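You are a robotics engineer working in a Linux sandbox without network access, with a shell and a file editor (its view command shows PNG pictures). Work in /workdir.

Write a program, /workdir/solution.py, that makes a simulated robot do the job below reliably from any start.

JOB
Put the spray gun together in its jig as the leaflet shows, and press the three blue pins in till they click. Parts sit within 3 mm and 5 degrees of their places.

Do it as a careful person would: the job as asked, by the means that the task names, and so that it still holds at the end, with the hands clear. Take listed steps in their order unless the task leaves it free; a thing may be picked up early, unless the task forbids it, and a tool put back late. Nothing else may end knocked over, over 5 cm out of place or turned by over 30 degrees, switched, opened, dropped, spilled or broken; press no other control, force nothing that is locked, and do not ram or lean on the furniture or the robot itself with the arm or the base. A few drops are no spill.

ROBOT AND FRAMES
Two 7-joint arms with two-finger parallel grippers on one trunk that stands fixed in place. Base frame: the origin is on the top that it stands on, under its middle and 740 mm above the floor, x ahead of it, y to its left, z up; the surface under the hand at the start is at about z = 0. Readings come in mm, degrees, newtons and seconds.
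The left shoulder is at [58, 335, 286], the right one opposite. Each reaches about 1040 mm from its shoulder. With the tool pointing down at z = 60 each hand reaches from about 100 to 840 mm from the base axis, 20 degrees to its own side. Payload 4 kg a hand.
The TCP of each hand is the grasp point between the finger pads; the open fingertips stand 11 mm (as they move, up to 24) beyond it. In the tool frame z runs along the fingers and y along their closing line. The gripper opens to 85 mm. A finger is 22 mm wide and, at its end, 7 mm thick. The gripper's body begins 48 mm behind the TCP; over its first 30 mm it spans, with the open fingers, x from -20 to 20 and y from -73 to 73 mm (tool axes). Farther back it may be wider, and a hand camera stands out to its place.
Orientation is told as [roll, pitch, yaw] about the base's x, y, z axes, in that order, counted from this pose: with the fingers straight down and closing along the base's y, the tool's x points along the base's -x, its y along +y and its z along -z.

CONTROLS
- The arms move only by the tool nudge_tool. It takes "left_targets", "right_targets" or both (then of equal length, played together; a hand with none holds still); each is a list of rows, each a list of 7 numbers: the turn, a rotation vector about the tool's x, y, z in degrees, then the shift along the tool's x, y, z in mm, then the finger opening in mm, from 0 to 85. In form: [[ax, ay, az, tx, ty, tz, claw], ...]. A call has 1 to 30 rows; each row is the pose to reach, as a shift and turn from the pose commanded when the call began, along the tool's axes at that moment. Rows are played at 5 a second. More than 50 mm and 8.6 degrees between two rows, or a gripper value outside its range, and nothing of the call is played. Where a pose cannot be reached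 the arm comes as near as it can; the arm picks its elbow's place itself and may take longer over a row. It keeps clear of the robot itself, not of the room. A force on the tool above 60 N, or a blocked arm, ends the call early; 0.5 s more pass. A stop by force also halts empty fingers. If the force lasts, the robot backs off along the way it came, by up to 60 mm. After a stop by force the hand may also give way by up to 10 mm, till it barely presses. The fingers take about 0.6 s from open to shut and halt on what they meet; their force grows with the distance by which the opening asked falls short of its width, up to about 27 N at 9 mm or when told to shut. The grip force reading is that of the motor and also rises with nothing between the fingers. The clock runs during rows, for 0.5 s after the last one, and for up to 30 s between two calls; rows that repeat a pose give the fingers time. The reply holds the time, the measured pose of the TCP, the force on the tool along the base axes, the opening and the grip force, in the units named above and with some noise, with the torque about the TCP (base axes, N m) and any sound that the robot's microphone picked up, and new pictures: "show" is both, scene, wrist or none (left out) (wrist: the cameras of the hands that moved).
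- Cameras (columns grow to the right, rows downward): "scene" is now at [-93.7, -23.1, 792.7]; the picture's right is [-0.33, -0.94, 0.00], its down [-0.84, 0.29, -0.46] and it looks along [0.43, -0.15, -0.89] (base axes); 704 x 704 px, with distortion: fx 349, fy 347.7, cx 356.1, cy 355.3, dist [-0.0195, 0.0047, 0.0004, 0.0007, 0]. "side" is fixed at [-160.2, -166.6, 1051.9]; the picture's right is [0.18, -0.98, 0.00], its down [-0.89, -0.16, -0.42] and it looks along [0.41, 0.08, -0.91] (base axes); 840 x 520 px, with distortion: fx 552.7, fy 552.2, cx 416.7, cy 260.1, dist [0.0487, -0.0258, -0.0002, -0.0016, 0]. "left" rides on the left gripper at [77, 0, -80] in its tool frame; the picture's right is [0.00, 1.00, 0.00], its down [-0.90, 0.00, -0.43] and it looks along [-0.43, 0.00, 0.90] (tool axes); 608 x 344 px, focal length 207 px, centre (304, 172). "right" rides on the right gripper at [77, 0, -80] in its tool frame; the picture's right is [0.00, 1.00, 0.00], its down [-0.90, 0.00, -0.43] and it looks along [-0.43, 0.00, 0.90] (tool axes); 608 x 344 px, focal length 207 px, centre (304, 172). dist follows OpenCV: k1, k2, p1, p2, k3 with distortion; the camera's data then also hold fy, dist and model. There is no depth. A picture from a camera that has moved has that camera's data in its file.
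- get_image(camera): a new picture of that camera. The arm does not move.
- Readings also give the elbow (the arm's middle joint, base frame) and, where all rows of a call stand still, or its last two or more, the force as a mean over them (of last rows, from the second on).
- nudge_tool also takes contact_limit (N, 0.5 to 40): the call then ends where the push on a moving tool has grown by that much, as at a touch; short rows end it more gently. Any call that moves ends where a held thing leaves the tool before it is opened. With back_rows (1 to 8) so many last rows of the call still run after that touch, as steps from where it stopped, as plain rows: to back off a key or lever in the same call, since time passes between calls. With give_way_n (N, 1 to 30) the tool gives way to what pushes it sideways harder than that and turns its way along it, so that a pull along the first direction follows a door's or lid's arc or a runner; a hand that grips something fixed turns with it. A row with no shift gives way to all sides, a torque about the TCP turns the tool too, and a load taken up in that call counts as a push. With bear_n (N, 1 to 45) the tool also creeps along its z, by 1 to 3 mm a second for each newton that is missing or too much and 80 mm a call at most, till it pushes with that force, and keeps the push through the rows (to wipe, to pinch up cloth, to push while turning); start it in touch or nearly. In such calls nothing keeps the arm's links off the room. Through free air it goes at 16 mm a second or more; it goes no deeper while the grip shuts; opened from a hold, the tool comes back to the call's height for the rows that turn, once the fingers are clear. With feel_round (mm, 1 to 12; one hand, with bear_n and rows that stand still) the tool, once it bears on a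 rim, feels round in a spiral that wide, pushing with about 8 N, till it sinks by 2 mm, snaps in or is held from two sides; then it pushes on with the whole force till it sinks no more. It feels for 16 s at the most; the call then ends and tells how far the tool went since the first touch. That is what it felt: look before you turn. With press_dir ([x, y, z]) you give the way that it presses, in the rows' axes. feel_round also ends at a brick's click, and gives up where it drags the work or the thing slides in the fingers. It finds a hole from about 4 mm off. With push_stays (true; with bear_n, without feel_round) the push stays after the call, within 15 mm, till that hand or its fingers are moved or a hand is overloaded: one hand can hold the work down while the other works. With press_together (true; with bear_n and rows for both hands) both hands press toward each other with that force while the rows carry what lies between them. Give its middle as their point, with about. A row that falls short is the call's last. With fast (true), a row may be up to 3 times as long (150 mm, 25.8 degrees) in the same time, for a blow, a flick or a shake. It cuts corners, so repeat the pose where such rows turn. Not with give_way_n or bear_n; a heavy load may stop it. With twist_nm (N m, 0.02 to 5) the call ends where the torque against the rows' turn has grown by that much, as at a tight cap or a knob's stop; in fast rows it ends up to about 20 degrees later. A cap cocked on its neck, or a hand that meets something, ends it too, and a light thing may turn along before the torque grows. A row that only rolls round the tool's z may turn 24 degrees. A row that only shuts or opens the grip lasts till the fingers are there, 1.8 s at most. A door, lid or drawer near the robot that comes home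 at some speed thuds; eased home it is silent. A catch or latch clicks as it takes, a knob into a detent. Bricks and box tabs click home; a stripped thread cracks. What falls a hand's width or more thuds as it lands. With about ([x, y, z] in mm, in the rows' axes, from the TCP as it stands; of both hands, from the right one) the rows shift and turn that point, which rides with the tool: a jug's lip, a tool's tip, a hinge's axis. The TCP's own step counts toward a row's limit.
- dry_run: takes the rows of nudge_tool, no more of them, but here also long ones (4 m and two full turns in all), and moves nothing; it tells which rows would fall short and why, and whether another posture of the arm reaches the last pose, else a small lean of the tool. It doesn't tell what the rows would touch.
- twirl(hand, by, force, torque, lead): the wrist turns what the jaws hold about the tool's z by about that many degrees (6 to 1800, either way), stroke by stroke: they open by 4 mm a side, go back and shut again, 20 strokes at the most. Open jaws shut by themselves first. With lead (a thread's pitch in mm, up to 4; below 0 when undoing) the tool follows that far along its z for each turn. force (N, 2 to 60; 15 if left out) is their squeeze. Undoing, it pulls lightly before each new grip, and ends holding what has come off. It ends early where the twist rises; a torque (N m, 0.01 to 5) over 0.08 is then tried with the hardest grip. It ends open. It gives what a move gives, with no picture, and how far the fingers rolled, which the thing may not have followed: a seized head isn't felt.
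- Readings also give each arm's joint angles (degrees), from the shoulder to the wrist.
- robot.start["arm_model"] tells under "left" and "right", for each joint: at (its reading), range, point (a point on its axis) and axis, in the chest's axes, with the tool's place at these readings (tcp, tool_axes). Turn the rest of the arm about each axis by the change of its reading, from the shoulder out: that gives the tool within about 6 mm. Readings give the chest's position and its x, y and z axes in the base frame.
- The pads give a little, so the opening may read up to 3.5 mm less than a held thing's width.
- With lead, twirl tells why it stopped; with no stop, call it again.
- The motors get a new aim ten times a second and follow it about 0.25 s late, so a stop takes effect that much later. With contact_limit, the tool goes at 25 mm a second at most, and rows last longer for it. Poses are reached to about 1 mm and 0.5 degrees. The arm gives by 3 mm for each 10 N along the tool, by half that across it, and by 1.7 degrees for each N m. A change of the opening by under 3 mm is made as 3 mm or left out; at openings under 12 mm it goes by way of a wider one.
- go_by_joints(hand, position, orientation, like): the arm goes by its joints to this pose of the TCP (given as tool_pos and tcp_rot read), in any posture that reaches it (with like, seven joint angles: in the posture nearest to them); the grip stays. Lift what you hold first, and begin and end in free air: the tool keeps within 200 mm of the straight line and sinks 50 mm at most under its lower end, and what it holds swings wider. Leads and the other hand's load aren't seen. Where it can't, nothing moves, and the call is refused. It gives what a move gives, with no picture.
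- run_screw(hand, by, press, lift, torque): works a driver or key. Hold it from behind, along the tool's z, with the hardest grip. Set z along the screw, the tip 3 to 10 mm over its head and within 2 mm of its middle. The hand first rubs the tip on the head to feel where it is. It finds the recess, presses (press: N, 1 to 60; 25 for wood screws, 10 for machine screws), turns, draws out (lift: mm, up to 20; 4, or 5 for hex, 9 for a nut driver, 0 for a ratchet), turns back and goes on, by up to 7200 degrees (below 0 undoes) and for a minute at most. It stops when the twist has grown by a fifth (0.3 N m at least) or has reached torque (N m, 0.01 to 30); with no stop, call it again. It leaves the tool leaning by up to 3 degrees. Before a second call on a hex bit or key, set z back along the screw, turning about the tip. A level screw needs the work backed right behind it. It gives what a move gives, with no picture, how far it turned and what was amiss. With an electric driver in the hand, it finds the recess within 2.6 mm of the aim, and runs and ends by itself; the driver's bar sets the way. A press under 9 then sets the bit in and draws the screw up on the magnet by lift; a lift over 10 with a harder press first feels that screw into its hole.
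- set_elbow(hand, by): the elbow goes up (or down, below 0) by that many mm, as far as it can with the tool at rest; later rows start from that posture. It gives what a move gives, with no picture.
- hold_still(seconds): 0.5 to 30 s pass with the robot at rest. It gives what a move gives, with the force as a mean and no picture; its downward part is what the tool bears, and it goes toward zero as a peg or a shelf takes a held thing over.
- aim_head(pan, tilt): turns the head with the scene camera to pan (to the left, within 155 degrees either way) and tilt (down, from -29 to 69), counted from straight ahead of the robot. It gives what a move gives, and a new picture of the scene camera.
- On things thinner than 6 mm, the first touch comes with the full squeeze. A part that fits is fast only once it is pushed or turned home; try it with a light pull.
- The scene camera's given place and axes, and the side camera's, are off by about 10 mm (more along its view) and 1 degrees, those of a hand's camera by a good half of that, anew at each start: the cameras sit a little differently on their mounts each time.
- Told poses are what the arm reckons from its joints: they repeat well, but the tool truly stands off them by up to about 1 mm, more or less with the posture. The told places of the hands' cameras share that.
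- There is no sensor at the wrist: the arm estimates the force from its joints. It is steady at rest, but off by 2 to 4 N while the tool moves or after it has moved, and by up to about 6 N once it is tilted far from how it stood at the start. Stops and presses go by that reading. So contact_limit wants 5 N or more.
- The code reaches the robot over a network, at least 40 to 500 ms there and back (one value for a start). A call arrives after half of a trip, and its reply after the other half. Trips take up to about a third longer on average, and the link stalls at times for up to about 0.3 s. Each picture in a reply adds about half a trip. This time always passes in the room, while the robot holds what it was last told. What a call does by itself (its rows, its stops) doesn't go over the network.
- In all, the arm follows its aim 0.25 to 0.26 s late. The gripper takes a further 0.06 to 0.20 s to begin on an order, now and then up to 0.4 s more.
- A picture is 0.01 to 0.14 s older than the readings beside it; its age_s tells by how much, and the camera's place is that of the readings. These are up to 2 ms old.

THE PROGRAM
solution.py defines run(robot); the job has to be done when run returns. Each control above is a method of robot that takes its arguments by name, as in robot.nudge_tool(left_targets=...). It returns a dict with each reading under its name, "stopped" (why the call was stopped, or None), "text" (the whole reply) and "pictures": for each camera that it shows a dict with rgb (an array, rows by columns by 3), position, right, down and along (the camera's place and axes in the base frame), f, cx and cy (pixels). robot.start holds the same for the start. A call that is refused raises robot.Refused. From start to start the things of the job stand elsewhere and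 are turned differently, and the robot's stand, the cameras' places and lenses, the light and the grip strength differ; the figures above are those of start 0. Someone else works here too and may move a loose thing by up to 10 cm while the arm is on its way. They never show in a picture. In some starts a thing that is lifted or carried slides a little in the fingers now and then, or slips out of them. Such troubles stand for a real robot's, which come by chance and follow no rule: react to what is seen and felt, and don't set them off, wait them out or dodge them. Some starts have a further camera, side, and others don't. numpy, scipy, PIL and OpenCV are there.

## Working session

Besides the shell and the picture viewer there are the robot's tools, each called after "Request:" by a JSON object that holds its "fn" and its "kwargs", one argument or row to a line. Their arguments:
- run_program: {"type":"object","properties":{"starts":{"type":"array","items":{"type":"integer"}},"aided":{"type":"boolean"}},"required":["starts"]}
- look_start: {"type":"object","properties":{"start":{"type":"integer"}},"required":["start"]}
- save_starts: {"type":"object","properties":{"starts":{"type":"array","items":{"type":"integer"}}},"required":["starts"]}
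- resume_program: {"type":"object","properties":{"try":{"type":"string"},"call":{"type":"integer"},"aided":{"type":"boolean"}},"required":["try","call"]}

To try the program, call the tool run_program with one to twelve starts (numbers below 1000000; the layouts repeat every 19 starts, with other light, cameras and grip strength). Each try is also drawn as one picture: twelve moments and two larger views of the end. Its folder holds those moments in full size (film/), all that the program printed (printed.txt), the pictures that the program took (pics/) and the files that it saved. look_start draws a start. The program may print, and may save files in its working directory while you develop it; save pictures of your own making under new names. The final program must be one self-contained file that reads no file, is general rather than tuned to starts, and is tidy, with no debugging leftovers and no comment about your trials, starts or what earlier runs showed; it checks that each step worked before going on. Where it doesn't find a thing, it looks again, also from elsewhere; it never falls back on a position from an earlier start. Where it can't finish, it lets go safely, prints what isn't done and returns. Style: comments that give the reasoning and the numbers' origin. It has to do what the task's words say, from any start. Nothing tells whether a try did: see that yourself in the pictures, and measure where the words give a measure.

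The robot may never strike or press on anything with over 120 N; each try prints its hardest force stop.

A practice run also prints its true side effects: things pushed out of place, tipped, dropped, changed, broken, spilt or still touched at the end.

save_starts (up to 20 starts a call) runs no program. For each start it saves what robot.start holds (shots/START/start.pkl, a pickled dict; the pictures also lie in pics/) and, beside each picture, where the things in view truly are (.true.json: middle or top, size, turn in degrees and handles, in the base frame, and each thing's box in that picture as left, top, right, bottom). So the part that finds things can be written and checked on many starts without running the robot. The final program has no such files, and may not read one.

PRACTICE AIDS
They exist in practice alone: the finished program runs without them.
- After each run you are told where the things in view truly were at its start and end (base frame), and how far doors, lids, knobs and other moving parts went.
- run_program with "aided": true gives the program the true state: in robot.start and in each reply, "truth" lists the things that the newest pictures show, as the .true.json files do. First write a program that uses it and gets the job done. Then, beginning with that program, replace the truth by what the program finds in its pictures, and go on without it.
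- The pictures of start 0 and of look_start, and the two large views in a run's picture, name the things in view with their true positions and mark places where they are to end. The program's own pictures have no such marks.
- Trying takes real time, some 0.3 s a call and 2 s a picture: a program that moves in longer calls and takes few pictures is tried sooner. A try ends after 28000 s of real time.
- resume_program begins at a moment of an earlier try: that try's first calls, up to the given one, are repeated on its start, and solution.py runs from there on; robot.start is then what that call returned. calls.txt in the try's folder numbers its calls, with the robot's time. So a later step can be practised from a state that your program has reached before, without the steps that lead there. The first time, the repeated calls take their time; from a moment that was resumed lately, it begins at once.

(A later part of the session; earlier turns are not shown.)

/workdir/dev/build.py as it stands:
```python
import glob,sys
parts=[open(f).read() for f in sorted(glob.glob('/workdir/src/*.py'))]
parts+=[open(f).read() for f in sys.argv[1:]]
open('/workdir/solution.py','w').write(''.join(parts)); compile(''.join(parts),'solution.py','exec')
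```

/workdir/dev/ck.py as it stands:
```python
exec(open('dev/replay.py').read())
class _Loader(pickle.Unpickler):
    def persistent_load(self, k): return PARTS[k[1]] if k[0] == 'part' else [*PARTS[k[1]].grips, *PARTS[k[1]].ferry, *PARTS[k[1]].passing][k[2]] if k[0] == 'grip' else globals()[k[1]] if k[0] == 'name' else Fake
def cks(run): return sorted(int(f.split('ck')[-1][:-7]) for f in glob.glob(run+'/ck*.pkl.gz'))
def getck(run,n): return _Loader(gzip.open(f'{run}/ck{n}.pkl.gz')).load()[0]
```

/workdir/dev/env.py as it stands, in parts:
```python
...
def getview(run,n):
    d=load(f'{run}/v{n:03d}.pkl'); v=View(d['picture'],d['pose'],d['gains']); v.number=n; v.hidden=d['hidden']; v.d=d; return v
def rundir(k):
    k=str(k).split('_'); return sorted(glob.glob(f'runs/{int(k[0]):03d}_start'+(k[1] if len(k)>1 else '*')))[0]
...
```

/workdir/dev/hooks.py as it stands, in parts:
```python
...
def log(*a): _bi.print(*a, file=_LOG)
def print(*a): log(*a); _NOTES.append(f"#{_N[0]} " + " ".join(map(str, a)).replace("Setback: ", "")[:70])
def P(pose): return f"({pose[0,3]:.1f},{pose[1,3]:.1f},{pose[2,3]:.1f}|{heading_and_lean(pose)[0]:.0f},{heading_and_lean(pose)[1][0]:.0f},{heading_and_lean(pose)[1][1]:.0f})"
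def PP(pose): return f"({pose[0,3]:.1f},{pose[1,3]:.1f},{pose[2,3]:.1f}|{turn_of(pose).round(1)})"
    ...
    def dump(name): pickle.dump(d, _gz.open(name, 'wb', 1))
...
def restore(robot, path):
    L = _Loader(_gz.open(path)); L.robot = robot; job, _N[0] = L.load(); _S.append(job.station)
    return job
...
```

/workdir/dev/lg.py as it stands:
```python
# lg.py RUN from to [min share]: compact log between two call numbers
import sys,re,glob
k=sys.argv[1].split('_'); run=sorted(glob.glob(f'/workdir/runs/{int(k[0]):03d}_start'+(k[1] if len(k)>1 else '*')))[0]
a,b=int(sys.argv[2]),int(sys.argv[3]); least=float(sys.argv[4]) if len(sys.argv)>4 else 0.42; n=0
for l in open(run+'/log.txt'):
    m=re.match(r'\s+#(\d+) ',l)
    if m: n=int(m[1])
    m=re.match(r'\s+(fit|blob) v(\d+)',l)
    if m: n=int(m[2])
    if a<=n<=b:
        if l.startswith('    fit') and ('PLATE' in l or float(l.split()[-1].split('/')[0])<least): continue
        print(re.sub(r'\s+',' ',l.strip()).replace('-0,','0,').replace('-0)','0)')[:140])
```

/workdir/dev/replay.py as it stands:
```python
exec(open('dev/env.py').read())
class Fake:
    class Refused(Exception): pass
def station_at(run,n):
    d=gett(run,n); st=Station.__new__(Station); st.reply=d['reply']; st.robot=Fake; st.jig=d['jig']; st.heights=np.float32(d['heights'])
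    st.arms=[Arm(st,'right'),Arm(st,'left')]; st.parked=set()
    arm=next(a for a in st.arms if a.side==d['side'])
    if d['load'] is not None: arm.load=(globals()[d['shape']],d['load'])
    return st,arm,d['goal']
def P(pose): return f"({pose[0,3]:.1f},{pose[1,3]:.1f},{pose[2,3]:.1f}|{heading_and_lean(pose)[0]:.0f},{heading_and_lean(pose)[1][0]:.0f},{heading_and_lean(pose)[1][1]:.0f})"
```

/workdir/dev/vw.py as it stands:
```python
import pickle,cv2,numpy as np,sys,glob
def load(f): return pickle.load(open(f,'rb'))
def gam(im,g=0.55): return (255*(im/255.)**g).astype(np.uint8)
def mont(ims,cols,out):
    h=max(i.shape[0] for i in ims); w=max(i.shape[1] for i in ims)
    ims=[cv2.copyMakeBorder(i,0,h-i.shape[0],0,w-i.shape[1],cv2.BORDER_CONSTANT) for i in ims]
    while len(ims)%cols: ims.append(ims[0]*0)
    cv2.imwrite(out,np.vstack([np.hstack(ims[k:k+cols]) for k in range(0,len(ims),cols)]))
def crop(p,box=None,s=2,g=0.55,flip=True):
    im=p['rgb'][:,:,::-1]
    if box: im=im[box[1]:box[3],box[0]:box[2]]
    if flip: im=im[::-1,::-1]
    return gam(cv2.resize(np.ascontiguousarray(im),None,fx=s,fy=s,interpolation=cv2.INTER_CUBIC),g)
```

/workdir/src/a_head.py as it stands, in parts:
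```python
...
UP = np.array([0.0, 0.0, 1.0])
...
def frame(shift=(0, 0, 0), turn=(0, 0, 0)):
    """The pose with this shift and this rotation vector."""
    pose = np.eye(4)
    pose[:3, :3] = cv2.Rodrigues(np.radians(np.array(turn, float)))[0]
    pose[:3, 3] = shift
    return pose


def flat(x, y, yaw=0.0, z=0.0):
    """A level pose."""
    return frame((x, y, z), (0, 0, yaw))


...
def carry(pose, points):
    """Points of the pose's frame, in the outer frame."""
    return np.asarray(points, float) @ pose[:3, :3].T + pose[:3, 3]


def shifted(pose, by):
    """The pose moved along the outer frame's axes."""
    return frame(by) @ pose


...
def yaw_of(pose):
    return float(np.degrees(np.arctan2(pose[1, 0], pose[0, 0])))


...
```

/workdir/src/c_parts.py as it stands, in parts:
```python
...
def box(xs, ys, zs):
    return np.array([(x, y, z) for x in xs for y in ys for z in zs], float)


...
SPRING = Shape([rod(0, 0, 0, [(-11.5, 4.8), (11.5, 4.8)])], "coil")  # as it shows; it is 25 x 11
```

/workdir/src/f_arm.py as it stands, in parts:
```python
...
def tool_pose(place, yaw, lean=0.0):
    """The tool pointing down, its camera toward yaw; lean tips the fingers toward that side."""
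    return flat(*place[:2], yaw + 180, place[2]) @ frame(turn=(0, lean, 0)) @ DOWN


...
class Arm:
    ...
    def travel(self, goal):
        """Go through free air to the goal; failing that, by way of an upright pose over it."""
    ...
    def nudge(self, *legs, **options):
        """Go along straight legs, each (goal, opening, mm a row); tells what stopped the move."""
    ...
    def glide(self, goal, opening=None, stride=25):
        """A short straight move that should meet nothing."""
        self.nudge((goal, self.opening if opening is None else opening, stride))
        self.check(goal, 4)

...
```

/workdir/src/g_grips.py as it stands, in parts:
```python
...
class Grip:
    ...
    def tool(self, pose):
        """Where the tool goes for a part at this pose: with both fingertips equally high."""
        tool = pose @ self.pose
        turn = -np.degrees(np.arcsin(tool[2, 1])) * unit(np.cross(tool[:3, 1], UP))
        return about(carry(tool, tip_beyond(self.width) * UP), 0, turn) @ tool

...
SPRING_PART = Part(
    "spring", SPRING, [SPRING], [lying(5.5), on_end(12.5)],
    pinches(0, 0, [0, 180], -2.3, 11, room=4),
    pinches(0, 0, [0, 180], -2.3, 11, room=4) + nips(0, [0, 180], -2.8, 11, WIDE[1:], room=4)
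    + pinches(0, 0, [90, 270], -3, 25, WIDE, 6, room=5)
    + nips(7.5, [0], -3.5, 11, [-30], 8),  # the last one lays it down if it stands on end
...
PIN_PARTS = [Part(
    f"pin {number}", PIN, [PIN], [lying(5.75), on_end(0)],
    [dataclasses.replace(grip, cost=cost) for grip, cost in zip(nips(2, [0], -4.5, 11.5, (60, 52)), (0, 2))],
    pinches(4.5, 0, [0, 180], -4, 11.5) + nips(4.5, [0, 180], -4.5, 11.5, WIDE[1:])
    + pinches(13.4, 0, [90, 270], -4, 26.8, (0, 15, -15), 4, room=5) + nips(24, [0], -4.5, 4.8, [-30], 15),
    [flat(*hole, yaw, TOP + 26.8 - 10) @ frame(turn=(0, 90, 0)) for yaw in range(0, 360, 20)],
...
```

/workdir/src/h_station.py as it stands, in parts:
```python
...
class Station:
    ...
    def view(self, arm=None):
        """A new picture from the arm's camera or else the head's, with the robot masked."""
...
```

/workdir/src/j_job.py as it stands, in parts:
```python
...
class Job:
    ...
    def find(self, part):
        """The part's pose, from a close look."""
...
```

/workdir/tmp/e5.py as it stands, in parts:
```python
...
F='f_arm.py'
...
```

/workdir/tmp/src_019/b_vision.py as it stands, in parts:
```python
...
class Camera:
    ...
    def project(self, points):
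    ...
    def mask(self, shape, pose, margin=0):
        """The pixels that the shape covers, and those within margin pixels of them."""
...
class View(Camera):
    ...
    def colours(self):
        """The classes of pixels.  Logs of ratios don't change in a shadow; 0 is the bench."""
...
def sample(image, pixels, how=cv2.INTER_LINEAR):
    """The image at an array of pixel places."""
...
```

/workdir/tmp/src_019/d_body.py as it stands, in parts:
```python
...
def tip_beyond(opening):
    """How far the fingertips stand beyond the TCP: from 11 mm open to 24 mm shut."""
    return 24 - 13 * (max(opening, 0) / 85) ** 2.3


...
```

View /workdir/tmp/a.png

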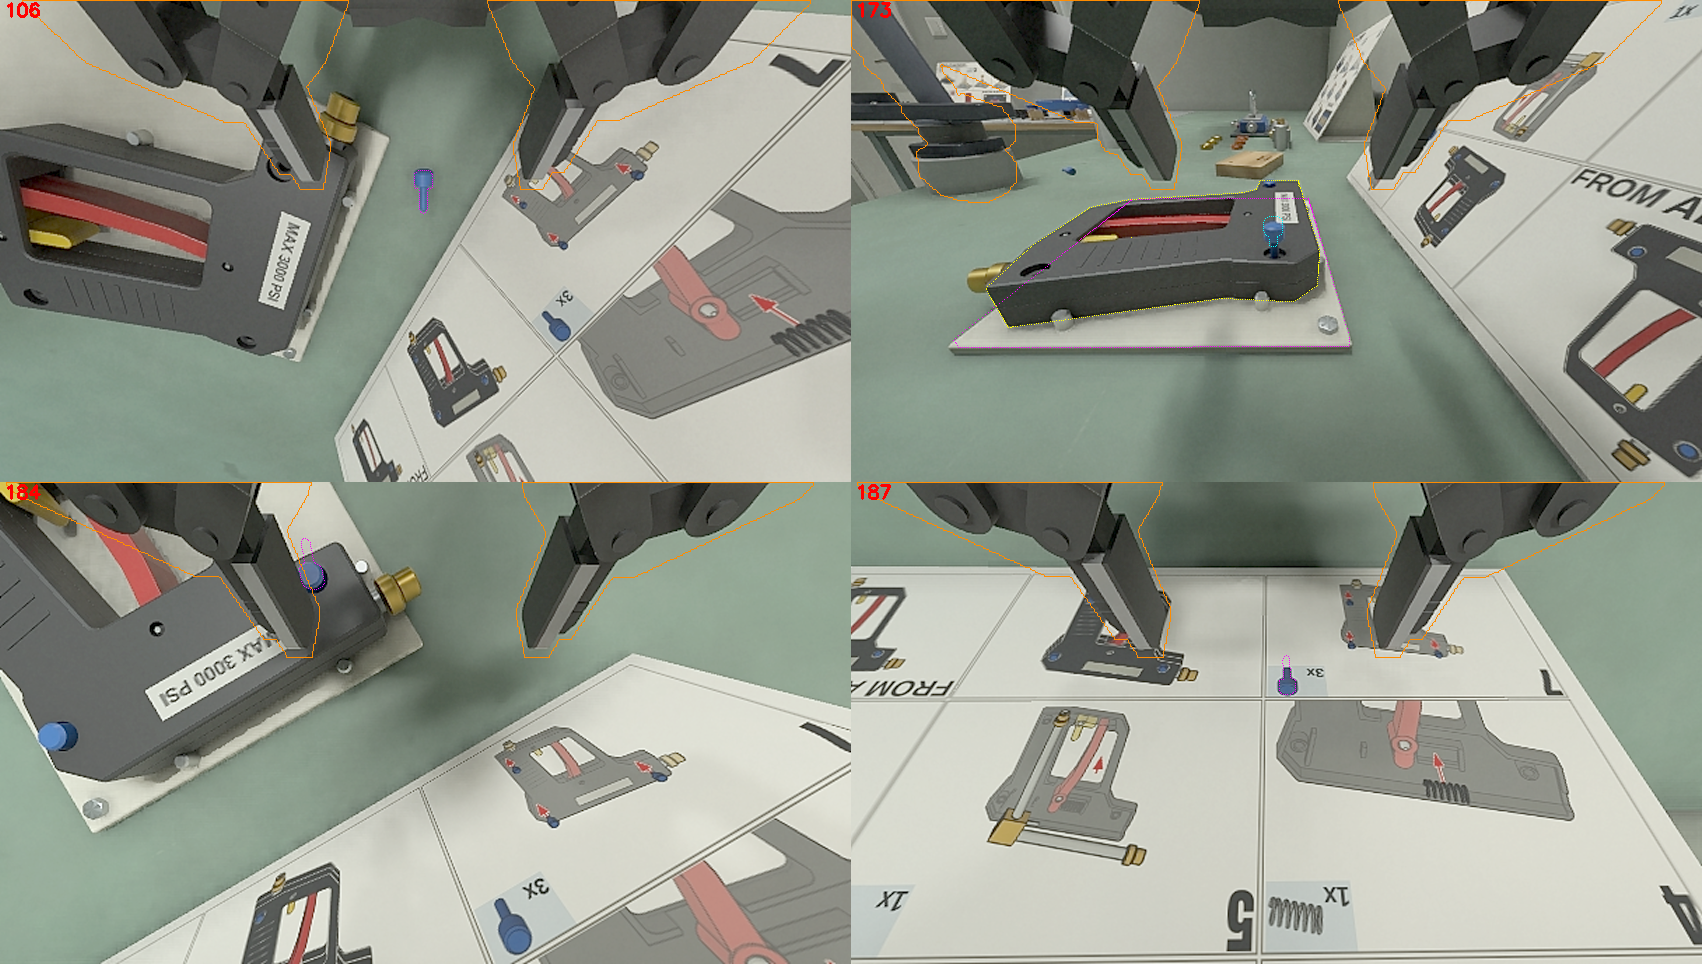

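```bash
cd /workdir; sed -n '105,112p' runs/022_start29/calls.txt | cut -c1-420; python3 - <<'E'
exec(open('dev/ck.py').read())
run=rundir('22_29'); print(cks(run))
fits=load(run+'/fits.pkl')
p=[F for F in fits if F[0][0]==106][-1][0][2]
print(p.round(2))
print(PIN_PARTS[0].grips[0].tool(p).round(2))
v=load(run+'/v106.pkl'); print([ (t['name'],np.round(t['centre'],1),t.get('tilt')) for t in v['truth']])
E
```

```text
105 285.3 s go_by_joints
106 285.5 s get_image
107 290.7 s nudge_tool
108 292.0 s nudge_tool
109 293.7 s nudge_tool
110 296.6 s nudge_tool
111 303.4 s go_by_joints
112 309.1 s go_by_joints
[33, 47, 66, 79, 97, 110, 150, 173, 180, 184, 187]
[[   0.43    0.9     0.    493.28]
 [  -0.9     0.43   -0.   -100.33]
 [  -0.      0.      1.      5.75]
 [   0.      0.      0.      1.  ]]
[[  0.21  -0.9    0.37 488.74]
 [ -0.45  -0.43  -0.78 -90.78]
 [  0.87   0.    -0.5   22.71]
 [  0.     0.     0.     1.  ]]
[('safety catch', array([ 298., -226.,   19.]), 2), ('trigger', array([ 354., -200.,   20.]), 0), ('gun valve', array([ 350., -177.,   20.]), 0), ('gun cover', array([ 365., -198.,   27.]), 0), ('trigger spring', array([ 420., -178.,   20.]), 1), ('push pin', array([93., 57.,  6.]), 90), ('push pin', array([214., 219.,   6.]), 90), ('push pin', array([ 499., -112.,    6.]), 90), ('gun shell', array([ 365., -198.,   20.]), 0), ('leaflet', array([ 629., -200.,  133.]), 0), ('parts block', array([389.,  80.,  11.]), 0), ('ceramic plunger', array([340., 735.,  20.]), 0), ('plunger seal', array([340., 277.,   5.]), 0), ('ceramic plunger', array([340., 793.,  20.]), 0), ('pump manifold', array([440., 330.,  28.]), 0), ('brass ring', array([270., 277.,   5.]), 0)]
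```

```bash
cd /workdir; cat src/b_vision.py; ls runs/022_start35/ck*; python3 dev/lg.py 22_35 50 82 0.9 | grep -v "^fit"
```

```text
# ----------------------------------------------------------------------------
# Pictures, and the fit of a known shape to the edges in them.
# ----------------------------------------------------------------------------

BENCH_RGB = np.array([100.0, 120.0, 100.0])


class Camera:
    """A pinhole with OpenCV's distortion; size is the picture's (columns, rows)."""

    def __init__(self, pose, f, centre, size, dist=None):
        self.pose, self.f, self.centre, self.size, self.dist = pose, f, centre, size, dist

    @property
    def eye(self):
        return self.pose[:3, 3]

    def depth(self, points):
        return (points - self.eye) @ self.pose[:3, 2]

    def project(self, points):
        local = (points - self.eye) @ self.pose[:3, :3]
        p = local[..., :2] / np.maximum(local[..., 2:], 1.0)
        if self.dist is not None:
            k1, k2, p1, p2, k3 = self.dist
            p = np.clip(p, -1.6, 1.6)  # outside the picture the polynomial folds back
            x, y = p[..., 0], p[..., 1]
            r2 = x * x + y * y
            k = 1 + r2 * (k1 + r2 * (k2 + r2 * k3))
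            p = np.stack([x * k + 2 * p1 * x * y + p2 * (r2 + 2 * x * x),
                          y * k + 2 * p2 * x * y + p1 * (r2 + 2 * y * y)], -1)
        return np.clip(p * self.f + self.centre, -2e4, 2e4)

    def on_plane(self, pixels, z):
        """Where these pixels' rays meet the level z; far away for rays that miss it."""
        p = (np.asarray(pixels, float) - self.centre) / self.f
        if self.dist is not None:
            p = cv2.undistortPoints(p.reshape(-1, 1, 2), np.eye(3),
                                    np.array(self.dist)).reshape(p.shape)
        rays = p @ self.pose[:3, :2].T + self.pose[:3, 2]
        return self.eye + rays * (z - self.eye[2]) / np.minimum(rays[..., 2:], -1e-3)

    def inside(self, pixels, margin=3):
        return ((pixels > margin) & (pixels < self.size - 1 - margin)).all(-1)

    def mask(self, shape, pose, margin=0):
        """The pixels that the shape covers, and those within margin pixels of them."""
        covered = np.zeros(self.size[::-1], np.uint8)
        for piece in shape.pieces:
            corners = carry(pose, piece)
            if self.depth(corners).max() > 0:
                corners = np.int32(np.round(self.project(corners) * 16))
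                cv2.fillConvexPoly(covered, cv2.convexHull(corners), 1, shift=4)
        for rings in shape.faces:
            rings = [np.int32(np.round(self.project(carry(pose, r)) * 16)) for r in rings]
            cv2.fillPoly(covered, rings, 1, shift=4)
        return cv2.dilate(covered, np.ones((2 * margin + 1,) * 2)) if margin else covered


def told_pose(picture):
    axes = np.array([picture["right"], picture["down"], picture["along"]], float).T
    return frame(picture["position"], Rotation.from_matrix(axes).as_rotvec(degrees=True))


class View(Camera):
    """A picture, with the pose of its camera; gains takes out the colour cast."""

    def __init__(self, picture, pose, gains=1.0):
        self.rgb = np.float32(picture["rgb"][..., :3] * gains)
        # The told centre counts from the picture's corner, OpenCV's from a pixel's middle.
        super().__init__(pose, np.array([picture["f"], picture.get("fy") or picture["f"]]),
                         np.array([picture["cx"], picture["cy"]]) - 0.5,
                         np.array(self.rgb.shape[1::-1]), picture.get("dist"))
        self.hidden = np.zeros(self.rgb.shape[:2], np.uint8)  # where the robot is in the way

    def colours(self):
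        """The classes of pixels.  Logs of ratios don't change in a shadow; 0 is the bench."""
        rgb = cv2.GaussianBlur(self.rgb, (0, 0), 0.6)
        log = np.log(rgb + 6) - np.log(BENCH_RGB + 6)
        red, blue, light = log[..., 0] - log[..., 1], log[..., 2] - log[..., 1], rgb.mean(2)
        green = red + 0.3 * blue < 0.07  # daylight trades a little red for blue
        brass = (red < 0.5) & (blue < -0.35)
        # A spring's turns are thin, bright and grey, and 7 px apart at the most.
        turns = (morph(log[..., 2], cv2.MORPH_TOPHAT, 7) > 0.22) & (abs(red - blue) < 0.4) & (light > 60)
        return {name: np.float32(pixels) for name, pixels in {
            "bench": green & (abs(blue - red) < 0.28) & (red > -0.15) & (light > 20),
            "red": (red > 0.55) & (blue > -0.2),
            "blue": blue - red > 0.35,
            "yellow": brass,
            "metal": np.maximum(brass, 0.7 * ~green),  # brass, with steel as a weaker sign
            "wood": (red > 0.24) & (red < 0.5) & (blue > -0.38) & (blue < -0.05),
            "dark": ~green & (light < 95) & (abs(red - blue) < 0.22),
            "white": ~green & (light > 110) & (abs(red - blue) < 0.25),
            "coil": morph(morph(turns, cv2.MORPH_CLOSE, 9), cv2.MORPH_OPEN, 5),
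        }.items()}

    def seen(self, points):
        """The pixels of these points, and which of them are in open view."""
        pixels = self.project(points)
        free = sample(self.hidden, pixels, cv2.INTER_NEAREST) == 0
        return pixels, free & self.inside(pixels) & (self.depth(points) > 0)


def colour_gains(picture):
    """The factors that turn this camera's green of the bench into BENCH_RGB."""
    view = View(picture, told_pose(picture))
    ahead = box(np.arange(100, 600, 8), np.arange(-300, 300, 8), (0,))
    pixels, seen = view.seen(ahead)
    rgb = sample(cv2.blur(view.rgb, (5, 5)), pixels[seen]) + 3
    green = np.log(rgb[:, 1]) - np.log(rgb[:, ::2]).mean(1)
    return BENCH_RGB / (np.median(rgb[green >= min(0.12, np.quantile(green, 0.8))], 0) - 3)


def morph(image, operation, size):
    return cv2.morphologyEx(np.float32(image), operation,
                            cv2.getStructuringElement(cv2.MORPH_ELLIPSE, (size, size)))


def sample(image, pixels, how=cv2.INTER_LINEAR):
    """The image at an array of pixel places."""
    if not pixels.size:
        return np.zeros(pixels.shape[:-1] + image.shape[2:], image.dtype)
    grid = np.float32(pixels).reshape(len(pixels), -1, 2)
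    values = cv2.remap(image, grid, None, how, borderMode=cv2.BORDER_REPLICATE)
    return values.reshape(pixels.shape[:-1] + image.shape[2:])


def outline(view, shape, pose, spacing=2.5):
    """Points of the shape on its silhouette, with the outward normals in the picture."""
    points, normals = [], []
    for piece in shape.pieces:
        pixels = view.project(carry(pose, piece))
        hull = cv2.convexHull(np.float32(pixels), returnPoints=False).ravel()
        after = np.roll(hull, -1)
        sides = pixels[after] - pixels[hull]
        lengths = np.linalg.norm(sides, axis=1)
        ends = np.cumsum(lengths)
        along = np.arange(spacing / 2, min(ends[-1], 3000), spacing)
        k = np.searchsorted(ends, along)
        share = (1 - (ends[k] - along) / lengths[k])[:, None]
        points.append(piece[hull[k]] * (1 - share) + piece[after[k]] * share)
        normals.append(unit(sides[k])[:, ::-1] * [1, -1])
    points, normals = np.vstack(points), np.vstack(normals)
    pixels = view.project(carry(pose, points))
    # What counts is an edge with the shape on one side only, for 3 px each way.
    own = view.mask(shape, pose)
    keep = view.inside(pixels)
    for step, wanted in ((1.6, 0), (3.0, 0), (-1.2, 1)):
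        keep &= sample(own, pixels + step * normals, cv2.INTER_NEAREST) == wanted
    return points[keep], normals[keep]


def find_edges(image, tint, pixels, normals, reach):
    """The strongest step along each normal, to a tenth of a pixel, and its height.

    The step is a fall of rgb @ tint going outward, or with no tint any change of colour.
    """
    steps = np.arange(-reach - 1.5, reach + 1.6, 0.5)
    line = pixels[:, None] + steps[:, None] * normals[:, None]
    beside = (normals[:, ::-1] * [1, -1])[:, None]
    rgb = sum(sample(image, line + k * beside, cv2.INTER_CUBIC) for k in (-1, 0, 1)) / 3
    fall = (rgb[:, :-4] + rgb[:, 1:-3] - rgb[:, 3:-1] - rgb[:, 4:]) / 2
    fall = np.linalg.norm(fall, axis=2) if tint is None else fall @ tint
    best = np.argmax(fall[:, 1:-1], axis=1) + 1
    a, b, c = (fall[np.arange(len(best)), best + k] for k in (-1, 0, 1))
    vertex = np.clip(0.5 * (a - c) / np.minimum(a - 2 * b + c, -1e-6), -1, 1)
    offset = steps[2:-2][best] + 0.5 * vertex
    return pixels + offset[:, None] * normals, np.where((b >= a) & (b >= c), b, 0)


def fit(targets, sigma, reaches=(6, 4, 2.5, 2, 2)):
    """Least-squares fit of shapes to the edges of their pictures.

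    A target is (view, shape, place, hidden): place(x) is the shape's pose for the
    unknowns x, which start at zero and stray by about sigma; hidden masks pixels
    that must not be used.  Returns x and, for each target, the number of silhouette
    points in sight and the share of them that lie within a pixel of an edge.
    """
    sigma = np.array(sigma, float)
    x = np.zeros(len(sigma))
    for reach in reaches:
        matches = []
        for view, shape, place, hidden in targets:
            pose = place(x)
            points, normals = outline(view, shape, pose)
            pixels = view.project(carry(pose, points))
            free = sample(hidden, pixels, cv2.INTER_NEAREST) == 0
            points, normals, pixels = points[free], normals[free], pixels[free]
            edges, height = find_edges(view.rgb, shape.tint, pixels, normals, reach)
            good = height > shape.least_step
            matches.append((points[good], normals[good], edges[good], len(points)))

        def misses(x):
            return [((view.project(carry(place(x), points)) - edges) * normals).sum(1)
                    for (view, _, place, _), (points, normals, edges, _) in zip(targets, matches)]

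        now = np.concatenate(misses(x))
        slope = np.stack([(np.concatenate(misses(x + 0.01 * e)) - now) / 0.01
                          for e in np.eye(len(x))], 1)
        step = np.zeros(len(x))
        for scale in reach * np.array([1, 0.5, 0.3, 0.2, 0.2]):
            # Neighbouring points share their errors, so each counts as 0.6 px unsure.
            weight = 1 / (1 + ((now + slope @ step) / scale) ** 2) ** 2 / 0.6 ** 2
            normal = slope.T @ (slope * weight[:, None]) + np.diag(sigma ** -2)
            step = -np.linalg.solve(normal, slope.T @ (weight * now) + x / sigma ** 2)
        x = x + step
    counts = [match[3] for match in matches]
    shares = [float((np.abs(m) < 1).sum() / max(n, 1)) for m, n in zip(misses(x), counts)]
    return x, counts, shares


def search(view, shape, rest, backdrop="bench", wanted=lambda spot: True):
    """Where the shape may lie as in the pose rest, by its colour: (score, pose), best first.

    Round each blob of the colour, the picture is redrawn as if the camera looked straight
    down, so that the shape's image only shifts as it moves, and matched in every heading.
    The score is the share of the image that has the colour, times the share of a narrow
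    ring round it that is backdrop (None: any other colour).  What is out of sight counts
    as 0.35.
    """
    corners = carry(rest, shape.corners)
    middle = (corners.min(0) + corners.max(0)) / 2
    extent = np.linalg.norm((corners - middle)[:, :2], axis=1).max()
    colour = view.colours[shape.colour] * (1 - view.hidden)
    backdrop = view.colours[backdrop] if backdrop else 1 - view.colours[shape.colour]
    _, _, stats, centres = cv2.connectedComponentsWithStats(np.uint8(colour))
    finds = []
    for area, spot in zip(stats[1:, 4], view.on_plane(centres[1:], middle[2])):
        height, far = view.eye[2] - spot[2], np.linalg.norm(spot - view.eye)
        area *= (view.depth(spot) / view.f[0]) ** 2 * view.depth(spot) / height
        if not 0.07 < area / shape.area < 6 or far > min(3 * height, 1400) or not wanted(spot):
            continue
        cell = (extent + 10 * far / height) / 30
        plan = Camera(frame(view.eye, (180, 0, 0)), height / cell,
                      65 - (spot - view.eye)[:2] * [1, -1] / cell, np.array([131, 131]))
        pixels, seen = view.seen(plan.on_plane(np.dstack(np.mgrid[:131, :131][::-1]), spot[2]))
        own, behind = (np.float32(np.where(seen, sample(image, pixels), 0.35))
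                       for image in (colour, backdrop))
        if (behind[35:96, 35:96] > 0.5).mean() < 0.08:
            continue

        def match(yaw):
            pose = flat(*spot[:2], yaw) @ frame(-middle * [1, 1, 0]) @ rest
            image = np.float32(plan.mask(shape, pose)[30:101, 30:101])
            inner, outer = (cv2.dilate(image, np.ones((k, k))) for k in (3, 7))
            ring = outer - inner
            score = (cv2.matchTemplate(own, image / image.sum(), cv2.TM_CCORR)
                     * cv2.matchTemplate(behind, ring / ring.sum(), cv2.TM_CCORR))
            _, top, _, (column, row) = cv2.minMaxLoc(score)
            return top, yaw, shifted(pose, ((column - 30) * cell, (30 - row) * cell, 0))

        rough = max(map(match, range(0, 360, 9)))[1]
        finds.append(max(map(match, rough + np.arange(-4.5, 5, 1.5)))[::2])
    return sorted(finds, key=lambda find: -find[0])
runs/022_start35/ck100.pkl.gz
runs/022_start35/ck123.pkl.gz
runs/022_start35/ck138.pkl.gz
runs/022_start35/ck159.pkl.gz
runs/022_start35/ck165.pkl.gz
runs/022_start35/ck29.pkl.gz
runs/022_start35/ck43.pkl.gz
runs/022_start35/ck56.pkl.gz
runs/022_start35/ck67.pkl.gz
runs/022_start35/ck81.pkl.gz
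runs/022_start35/ck90.pkl.gz
#50 120s r nu (351.7,73.4,47.1|94,0,0) gap 10.8 F[-1, 1, -1]
#51 122s r nu (351.4,72.7,74.3|94,0,0) gap 10.8 F[-3, 1, -2] off[-0.5 -0.7 -0.3]
TRUTH trigger spring [352, 73, 53, -86, 1]
#52 124s r go (318.8,-142.2,74.2|91,0,0) q[38,25,2,128,-2,26,-122] off[ 0.5 -0.2 -0.4]
TRUTH trigger spring [319, -143, 53, -89, 1]
#53 126s r go (376.8,-182.4,74.6|91,0,0) q[26,28,2,123,-3,30,-111] stopped (right hand): the held thing left the tool; the commanded pose is
TRUTH trigger spring [436, -174, 16, -117, 165]
#54 127s r nu (376.4,-182.2,124.8|91,0,0) gap 0.0 F[-2, 2, -2]
TRAVEL FAILED 51 (419.5,-228.1,74.4|90,0,0) stopped (right hand): the held thing left the tool
Setback: stopped (right hand): the held thing left the tool.
#55 128s r nu (376.4,-182.2,124.7|91,0,0) gap 5.9 F[-2, 2, -2]
#56 131s r nu (376.1,-182.6,169.7|91,0,0) gap 85.3 F[-2, 1, -3]
===== spring at call 56
#57 134s r go (419.0,-193.6,76.1|90,0,25) q[38,39,2,106,24,53,-143]
blob v58 (419.4,-228.6,19.5|[ 0. 0. -89.9]) moved [0. 0.] 0.0 coiled 0.23
sits spring False
options (376.4,-182.4,5.5|[0. 0. 0.]) 120 rD0:3.3 rD1:3.4 lD0:11.6 lD1:11.6
#59 136s r go (375.9,-147.2,62.0|90,0,25) q[46,40,1,106,21,53,-150]
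blob v60 (348.2,-76.3,5.5|[ -0. -0. -166.5]) moved [-0.9 -0.2] 0.3 coiled 0.25
blob v60 (461.6,-249.2,11.5|[ -0. -0. -91.1]) moved [ 0.5 -2.5] 0.38 coiled 0.05
blob v60 (461.0,-208.0,11.5|[ -0. -0. -91.2]) moved [-0.9 -2. ] 0.32 coiled 0.27
blob v60 (436.5,-173.8,15.5|[ -0. -0. -115.3]) moved [0.6 0.5] 0.71 coiled 0.87
options (436.5,-173.8,15.5|[ -0. -0. -115.3]) 0 rF21:33.8 rF15:34.1 rF7:35.1 rF10:35.3
#61 140s r go (387.9,-151.9,67.6|160,0,9) q[19,31,-21,124,42,27,-94]
#62 148s r go (417.2,-164.7,80.7|-25,0,-30) q[32,33,-19,130,80,40,34]
blob v63 (439.2,-174.3,15.5|[ -0. -0. -110.2]) moved [ 2.7 -0.5] 0.53 coiled 0.70
#64 152s r nu (427.9,-170.7,38.8|-20,0,-30) gap 34.8 F[-1, 2, 2]
#65 154s r nu (427.9,-168.6,39.3|-20,0,-30) gap 27.5 F[1, 5, 3]
TRUTH trigger spring [442, -174, 15, -104, 150]
Setback: the fingers didn't close on the spring.
#66 155s r nu (428.0,-170.5,38.4|-20,0,-30) gap 34.0 F[-1, 4, 3]
#67 158s r nu (419.8,-167.6,80.3|-20,0,-30) gap 85.3 F[2, 1, 2]
===== spring at call 67
#68 162s r go (432.4,-236.1,77.3|-50,0,11) q[-16,38,-34,110,15,42,106]
#69 164s r go (436.8,-258.6,75.8|-60,0,25) q[-26,44,-31,105,-1,49,121]
blob v70 (420.0,-228.4,19.8|[ -0. -0. -90.3]) moved [0. 0.] 0.0 coiled 0.35
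sits spring False
options (439.2,-174.3,15.5|[ -0. -0. -110.2]) 120 rD0:3.4 rD1:3.4 lD0:11.9 lD1:11.9
#71 166s r go (456.3,-204.1,72.4|-60,0,25) q[-8,42,-15,102,-16,50,128]
blob v72 (387.5,-66.0,5.5|[ -0. -0. -164.9]) moved [ 0.4 -0.2] 0.29 coiled 0.20
blob v72 (443.2,-173.9,15.5|[ -0. -0. -100.3]) moved [-0.1 -0. ] 0.81 coiled 0.53
blob v72 (443.2,-174.0,15.5|[ -0. -0. -100.2]) moved [-0.6 -0.2] 0.81 coiled 0.54
options (443.2,-174.0,15.5|[ -0. -0. -100.2]) 0 rF15:37.5 rF13:38.4 rF7:38.9 rF10:38.9
#73 172s r go (443.0,-191.7,75.4|251,0,27) q[24,35,32,127,-77,45,141]
#74 174s r go (435.1,-182.9,77.7|219,0,28) q[56,42,64,140,-104,52,127]
#75 178s r go (422.8,-170.6,80.5|170,0,30) q[85,44,64,138,-107,18,56]
blob v76 (442.3,-173.2,15.5|[ -0. -0. -99.6]) moved [-0.9 0.8] 0.67 coiled 0.79
#77 182s r nu (431.3,-171.2,38.4|170,0,30) gap 35.6 F[-1, 0, 2]
#78 188s r nu (431.0,-168.5,38.8|170,-1,30) gap 25.9 F[-1, 6, 3]
TRUTH trigger spring [445, -171, 18, -97, 138]
#79 190s r nu (430.5,-171.3,74.7|170,0,30) gap 0.0 F[1, 1, -3] off[-9.6 5.4 23.8]
TRUTH safety catch [298, -272, 24, -93, 4]
TRUTH trigger [356, -248, 25, -91, 4]
TRUTH trigger spring [445, -179, 26, -117, 94]
TRUTH gun shell [366, -247, 26, -92, 4]
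Setback: the spring slipped out of the fingers.
#80 191s r nu (430.5,-171.3,74.7|170,0,30) gap 5.9 F[1, 1, -2] off[-9.6 5.3 23.8]
#81 194s r nu (421.8,-169.7,118.0|171,0,30) gap 85.3 F[0, 1, -1]
===== spring at call 81
#82 200s r go (403.0,-198.3,75.9|120,0,25) q[81,47,60,122,-26,34,-68]
```

```bash
cd /workdir; cat > dev/drag.py <<'E'

def _true(st, name='trigger spring'):
    return [(np.round(t['centre'], 1).tolist(), t['yaw'], t.get('tilt')) for t in st.reply.get('truth') or [] if t['name'] == name]
def run(robot):
    job = restore(robot, '/workdir/runs/022_start35/ck67.pkl.gz')
    st, part = job.station, SPRING_PART
    for along, across, push in ((28, 0, 6), (0, -12, 6), (0, 12, 4), (-10, -10, 6)):
        pose = job.find(part); arm = job.arm
        log('SPRING', PP(pose), _true(st))
        yaw = (yaw_of(pose) + 180) % 180 - 180
        f = flat(*pose[:2, 3], yaw)
        top = carry(f, (0, -3, pose[2, 3] + 5.5))
        tool = tool_pose(top, yaw + 180) @ frame(-tip_beyond(0) * UP)
        arm.travel(shifted(tool, 30 * UP)); arm.glide(shifted(tool, 14 * UP), 0)
        arm.nudge((shifted(tool, -4 * UP), 0, 1.5), contact_limit=6)
        log('DOWN', P(arm.pose), P(tool), st.reply['text'].split('\n')[0][:300])
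        way = f[:3, :3] @ (along, across, 0)
        arm.nudge((shifted(arm.aim, way), 0, 2), bear_n=push)
        log('DRAGGED', way.round(1), P(arm.pose), st.reply['text'].split('\n')[0][:300])
        arm.aim = arm.pose
        arm.nudge((shifted(arm.aim, 6 * UP), 0, 2), (shifted(arm.aim, 45 * UP), 0, 10), (shifted(arm.aim, 45 * UP), 85, 10))
        st.view(arm); log('AFTER', _true(st), _true(st, 'gun shell'))
        job.last[part] = shifted(pose, way)
E
python3 dev/build.py dev/hooks.py dev/drag.py
```

```text
(no output)
```

Request:
{"fn": "resume_program", "kwargs": {
  "try": "022_start35",
  "call": 67,
  "aided": true
}}

```text
start 35: the program ran to its end; ended at 299 s after 65 calls; force stops 0; side effects: none; picture: runs/023_start35/film.png
truly, at the start (base frame, mm): safety catch middle [198.0, -173.0, 10.0], turned -65.0 degrees; trigger middle [324.0, -59.0, 10.0], turned -85.0 degrees; gun valve middle [363.0, -5.0, 10.0], turned -86.0 degrees; gun cover middle [353.0, -492.0, 7.0], turned -92.0 degrees; trigger spring middle [352.0, 73.0, 25.0], turned -87.0 degrees; push pin middle [370.0, 183.0, 6.0], turned 35.0 degrees; push pin middle [494.0, -136.0, 6.0], turned -160.0 degrees; push pin middle [160.0, -90.0, 6.0], turned -17.0 degrees; parts block middle [330.0, 72.0, 11.0], turned -87.0 degrees; pump manifold middle [440.0, 280.0, 28.0], turned -90.0 degrees; plunger seal middle [340.0, 227.0, 5.0], turned -90.0 degrees; brass ring middle [270.0, 227.0, 5.0], turned -90.0 degrees; leaflet middle [626.0, -234.0, 133.0], turned -89.0 degrees; plunger seal middle [340.0, 291.0, 5.0], turned -90.0 degrees; brass ring middle [270.0, 291.0, 5.0], turned -90.0 degrees; gun shell middle [364.0, -249.0, 20.0], turned -90.0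 degrees
truly, at the end (base frame, mm): safety catch middle [297.0, -276.0, 20.0], turned -89.0 degrees; trigger middle [354.0, -248.0, 20.0], turned -90.0 degrees; gun valve middle [363.0, -5.0, 10.0], turned -86.0 degrees; gun cover middle [353.0, -492.0, 7.0], turned -92.0 degrees; trigger spring middle [428.0, -194.0, 16.0], turned -103.0 degrees; push pin middle [370.0, 183.0, 6.0], turned 35.0 degrees; push pin middle [494.0, -136.0, 6.0], turned -160.0 degrees; push pin middle [160.0, -90.0, 6.0], turned -17.0 degrees; gun shell middle [364.0, -248.0, 20.0], turned -90.0 degrees; leaflet middle [626.0, -234.0, 133.0], turned -89.0 degrees; parts block middle [330.0, 72.0, 11.0], turned -87.0 degrees; ceramic plunger middle [340.0, 801.0, 20.0], turned -90.0 degrees; plunger seal middle [340.0, 227.0, 5.0], turned -90.0 degrees; brass ring middle [270.0, 227.0, 5.0], turned -90.0 degrees
```

```bash
cd /workdir; grep -E "^(SPRING|DOWN|DRAGGED|AFTER)| nu " runs/023_start35/log.txt | cut -c1-260
```

```text
SPRING (446.9,-170.0,15.5|[  -0.    -0.  -123.1]) [([443.0, -174.0, 15.0], -104.0, 150)]
  #87 201s r nu (444.3,-168.4,59.1|237,-0,-0) gap 0.0 F[-1, 1, 0]  
  #88 204s r nu (444.1,-168.1,44.5|237,-0,-0) gap 0.0 F[-1, 2, 0] TOUCH 
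DOWN (444.1,-168.1,44.5|237,-0,-0) (444.4,-168.4,45.0|237,0,0) time_s: 204.0
  #89 208s r nu (431.4,-189.3,44.4|237,0,0) gap 0.0 F[0, 8, 6]  
DRAGGED [-15.3 -23.4   0. ] (431.4,-189.3,44.4|237,0,0) time_s: 207.7
  #90 211s r nu (429.0,-191.4,85.8|237,-0,-0) gap 85.3 F[-1, 1, -1]  
AFTER [([429.0, -196.0, 15.0], -104.0, 150)] [([364.0, -249.0, 20.0], -90.0, 0)]
SPRING (428.8,-195.1,15.5|[ -0.   -0.  -93.6]) [([429.0, -196.0, 15.0], -104.0, 150)]
  #97 223s r nu (426.1,-195.1,58.7|267,-0,-0) gap 0.0 F[-2, 3, 2]  
  #98 226s r nu (426.0,-194.8,44.5|267,-0,-0) gap 0.0 F[-3, 1, 1] TOUCH 
DOWN (426.0,-194.8,44.5|267,-0,-0) (425.8,-194.9,45.0|266,0,0) time_s: 226.2
  #99 228s r nu (415.6,-193.5,43.9|267,0,0) gap 0.0 F[1, 2, 4]  
DRAGGED [-12.    0.7   0. ] (415.6,-193.5,43.9|267,0,0) time_s: 228.2
  #100 231s r nu (414.1,-193.8,86.5|267,0,-0) gap 85.3 F[-1, 0, -2]  
AFTER [([424.0, -196.0, 15.0], -104.0, 150)] [([364.0, -249.0, 20.0], -90.0, 0)]
SPRING (424.7,-197.2,15.5|[  -0.    -0.  -100.6]) [([424.0, -196.0, 15.0], -104.0, 150)]
  #118 270s r nu (422.3,-196.9,59.2|260,0,-0) gap 0.0 F[-2, -2, 1]  
  #119 274s r nu (422.3,-197.4,44.4|260,0,-0) gap 0.0 F[-2, 1, 0] TOUCH 
DOWN (422.3,-197.4,44.4|260,0,-0) (421.7,-196.7,45.0|259,0,0) time_s: 273.8
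  #120 276s r nu (434.4,-198.6,44.4|260,0,-0) gap 0.0 F[-4, 0, 4]  
DRAGGED [11.8 -2.2  0. ] (434.4,-198.6,44.4|260,0,-0) time_s: 275.7
  #121 279s r nu (433.5,-198.8,87.5|260,0,0) gap 85.3 F[-2, 0, -1]  
AFTER [([430.0, -197.0, 15.0], -104.0, 150)] [([364.0, -249.0, 20.0], -90.0, 0)]
SPRING (429.4,-196.7,15.5|[  -0.   -0. -103.]) [([430.0, -197.0, 15.0], -104.0, 150)]
  #128 290s r nu (426.1,-195.7,58.9|257,0,0) gap 0.0 F[-1, 3, 0]  
  #129 294s r nu (426.5,-195.8,44.3|257,0,0) gap 0.0 F[-2, 0, 3] TOUCH 
DOWN (426.5,-195.8,44.3|257,0,0) (426.5,-196.1,45.0|257,0,0) time_s: 293.6
  #130 296s r nu (420.6,-185.3,43.8|257,0,0) gap 0.0 F[1, -2, 4]  
DRAGGED [-7.5 12.   0. ] (420.6,-185.3,43.8|257,0,0) time_s: 295.9
  #131 299s r nu (418.6,-184.6,86.4|257,0,0) gap 84.8 F[-2, 2, -1]  
AFTER [([428.0, -194.0, 16.0], -103.0, 179)] [([364.0, -248.0, 20.0], -90.0, 0)]
```

```bash
cd /workdir; python3 dev/lg.py 23_35 67 128 0.99 | grep -E "blob|options" | cut -c1-110
```

```text
blob v70 (409.7,-60.4,5.5|[ -0. -0. -166.1]) moved [-0.4 -0.1] 0.29 coiled 0.18
blob v70 (443.3,-173.1,15.5|[ -0. -0. -102.2]) moved [ 0.1 -0.1] 0.74 coiled 0.37
blob v70 (443.3,-173.2,15.5|[ -0. -0. -102.3]) moved [ 0.1 -0.2] 0.74 coiled 0.39
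options (325.1,70.1,25.5|[ 0. 0. -87.]) 120 rD0:3.6 rD1:3.6 lD0:10.3 lD1:10.3
options (364.5,-248.5,5.5|[0. 0. 0.]) 120 rD0:3.7 rD1:3.7 lD0:12.3 lD1:12.3
blob v84 (461.5,-207.8,11.5|[ 0. 0. -89.5]) moved [-1. -5.] 0.36 coiled 0.12
blob v84 (446.9,-170.0,15.5|[ -0. -0. -123.1]) moved [2.4 2.1] 0.51 coiled 0.58
options (431.6,-193.4,15.5|[ -0. -0. -123.1]) 120 rD1:3.5 rD0:3.7 lD1:12.2 lD0:12.2
blob v94 (559.8,-246.7,5.5|[ 0. 0. -77.1]) moved [ 2.5 -5.5] 0.43 coiled 0.21
blob v94 (428.8,-195.1,15.5|[ -0. -0. -93.6]) moved [-0.2 0.8] 0.65 coiled 0.55
blob v94 (428.8,-195.1,15.5|[ -0. -0. -93.7]) moved [-0.2 0.4] 0.65 coiled 0.56
options (416.8,-194.3,15.5|[ -0. -0. -93.6]) 120 rD1:3.9 rD0:4.7 lD1:12.5 lD0:12.5
blob v103 (377.5,-67.4,5.5|[ -0. -0. -165.5]) moved [0.3 0.4] 0.29 coiled 0.07
blob v103 (423.5,-199.4,15.5|[ -0. -0. -101.5]) moved [-0.5 -2.5] 0.66 coiled 0.30
blob v103 (423.6,-199.4,15.5|[ -0. -0. -101.4]) moved [-0.7 -3. ] 0.67 coiled 0.31
options (322.8,74.1,25.5|[ 0. 0. -85.5]) 120 rD0:3.6 rD1:3.6 lD0:10.3 lD1:10.3
blob v105 (456.4,22.9,5.5|[ 0. 0. -88.1]) moved [ 3.2 -3. ] 0.27 coiled 0.16
blob v105 (456.4,22.9,5.5|[ 0. 0. -87.7]) moved [ 2.3 -3.5] 0.27 coiled 0.15
blob v105 (456.4,22.9,5.5|[ 0. 0. -88.1]) moved [ 0.6 -3.7] 0.27 coiled 0.15
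options (364.5,-248.5,5.5|[0. 0. 0.]) 120 rD0:3.7 rD1:3.7 lD0:12.3 lD1:12.3
blob v115 (461.3,-215.7,11.5|[ 0. 0. -87.9]) moved [-0.2 -4.4] 0.35 coiled 0.07
blob v115 (461.3,-215.7,11.5|[ 0. 0. -87.9]) moved [-0.5 -4.4] 0.35 coiled 0.06
blob v115 (424.7,-197.2,15.5|[ -0. -0. -100.6]) moved [-0. -1.9] 0.73 coiled 0.66
options (436.5,-199.4,15.5|[ -0. -0. -100.6]) 120 rD1:3.9 rD0:4.6 lD0:12.7 lD1:12.7
blob v125 (555.2,-249.6,5.5|[ -0. -0. -108.4]) moved [0.7 0.2] 0.52 coiled 0.14
blob v125 (429.4,-196.7,15.5|[ -0. -0. -103.]) moved [-0. -0.] 0.69 coiled 0.77
blob v125 (429.3,-196.8,15.5|[ -0. -0. -102.9]) moved [-0.1 0.5] 0.68 coiled 0.77
```

```bash
cd /workdir; cat dev/env.py | head -40; cat > dev/t_coil.py <<'E'
exec(open('dev/env.py').read())
rows=[]
for run in sorted(glob.glob('/workdir/runs/0*')):
    if not os.path.exists(run+'/fits.pkl'): continue
    seen=set()
    for F in load(run+'/fits.pkl'):
        for k,name,pose in F:
            if name!='SPRING' or abs(pose[2,0])>.7 or not os.path.exists(f'{run}/v{k:03d}.pkl'): continue
            key=(k,*np.round(pose[:2,3]/2))
            if key in seen: continue
            seen.add(key); v=getview(run,k)
            t=[t for t in v.d['truth'] or [] if t['name']=='trigger spring']
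            if v.d['truth'] is None: continue
            d=np.linalg.norm(np.array(t[0]['centre'])[:2]-pose[:2,3]) if t else 99
            own=v.mask(SPRING,pose)*(1-v.hidden); blob=v.colours['coil']*v.mask(SPRING,pose,5)*(1-v.hidden)
            iou=(own*blob).sum()/max(np.maximum(own,blob).sum(),1)
            def co(y,z,half=11.25,dx=0):
                along=np.arange(-half,half,.25)+dx
                light=sample(v.rgb,v.project(carry(pose,box(along,(y,),(z,))))).mean(1)
                light=light-np.polyval(np.polyfit(along,light,2),along)
                return abs(np.mean(light*np.exp(2j*np.pi*along/3.75)))*np.sqrt(2)/(light.std()+1)
            rows.append((run[14:],k,d,pose[2,3],iou,co(0,4.7),max(co(y,4.7) for y in(-3,-1.5,0,1.5,3)),max(co(y,4.7,9.4,dx) for y in(-3,-1.5,0,1.5,3) for dx in (-2,2)),np.median([co(y,4.7) for y in(-3,-1.5,0,1.5,3)])))
pickle.dump(rows,open('tmp/coil.pkl','wb'))
A=np.array([r[2:] for r in rows]); ok=A[:,2]>.45
for nm,s in (('true',(A[:,0]<6)&ok),('false',(A[:,0]>15)&ok),('false-any',(A[:,0]>15))):
    print(nm,s.sum()); print(np.quantile(A[s][:,3:],[0,.02,.1,.5,.9,.98,1],axis=0).round(2).T)
for r in rows:
    if r[2]<6 and (r[5]<.5 or r[4]<.5) or r[2]>15 and r[4]>.45 and r[6]>.35: print(r[:2],np.round(r[2:],2))
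E
python3 dev/t_coil.py
```

```text
import sys,glob,json,time; sys.path.insert(0,'dev')
from vw import *
for _f in sorted(glob.glob('src/*.py')): exec(compile(open(_f).read(),_f,'exec'))
np.set_printoptions(suppress=True,linewidth=220,precision=2)
_b=load('tmp/bundle.pkl'); M0=frame(_b['mean'][:3],_b['mean'][3:])
D3='runs/003_start0/';D5='runs/005_start0/'
def draw(view,items,s=4,pad=12,g=.6,whole=False):
    pts=[view.project(carry(p,outline(view,sh,p,1.5)[0])) for sh,p in items]; A=np.vstack(pts)
    if not len(A): return np.zeros((10,10,3),np.uint8)
    lo=np.maximum(A.min(0)-pad,0).astype(int); hi=np.minimum(A.max(0)+pad,view.size).astype(int)
    if whole: lo,hi=np.array([0,0]),view.size
    im=gam(cv2.resize(np.uint8(np.clip(view.rgb[lo[1]:hi[1],lo[0]:hi[0],::-1],0,255)),None,fx=s,fy=s,interpolation=cv2.INTER_CUBIC),g)
    for P,c in zip(pts,[(255,0,255),(0,255,255),(255,255,0),(0,255,0),(0,0,255)]*3):
        for u in (P-lo+.5)*s-.5: cv2.circle(im,(int(round(u[0])),int(round(u[1]))),1 if s>3.5 else 0,c,-1)
    return im
def true_pose(t):
    n=t['name']; c=t['centre']; P=flat(c[0],c[1],t['yaw'])
    off={'safety catch':(7.4,-12.7,0,0),'trigger':(1.2,52,0,0),'gun valve':(60.4,84.7,0,9.5),'push pin':(-13.4,0,0,6),'trigger spring':(0,0,0,25.5)}.get(n,(0,0,0,0))
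    return P@flat(*off)
NAMES={'safety catch':CATCH,'trigger':TRIGGER,'gun valve':VALVE,'push pin':PIN,'gun cover':COVER,'gun shell':SHELL,'parts block':BLOCK}
def getview(run,n):
    d=load(f'{run}/v{n:03d}.pkl'); v=View(d['picture'],d['pose'],d['gains']); v.number=n; v.hidden=d['hidden']; v.d=d; return v
def rundir(k):
    k=str(k).split('_'); return sorted(glob.glob(f'runs/{int(k[0]):03d}_start'+(k[1] if len(k)>1 else '*')))[0]
import gzip,pickle
def gett(run,n): return pickle.load(gzip.open(f'{run}/t{n:03d}.pkl.gz'))
def mapim(h,s=1):
    im=cv2.applyColorMap(np.uint8(np.clip(np.sqrt(np.float32(h)/300)*255,0,255)),cv2.COLORMAP_TURBO); im[h==0]=(40,40,40)
    im=np.ascontiguousarray(im[::-1,::-1])
    for x in range(0,1000,200):
        for y in range(-800,801,200):
            r,c=cells(np.array([x,y,0.])); cv2.drawMarker(im,(int(859-c),int(659-r)),(255,255,255),cv2.MARKER_CROSS,5 if x or y else 15)
    return im[100:620]Traceback (most recent call last):
  File "/workdir/dev/t_coil.py", line 4, in <module>
    if not os.path.exists(run+'/fits.pkl'): continue
           ^^
NameError: name 'os' is not defined. Did you forget to import 'os'?
```

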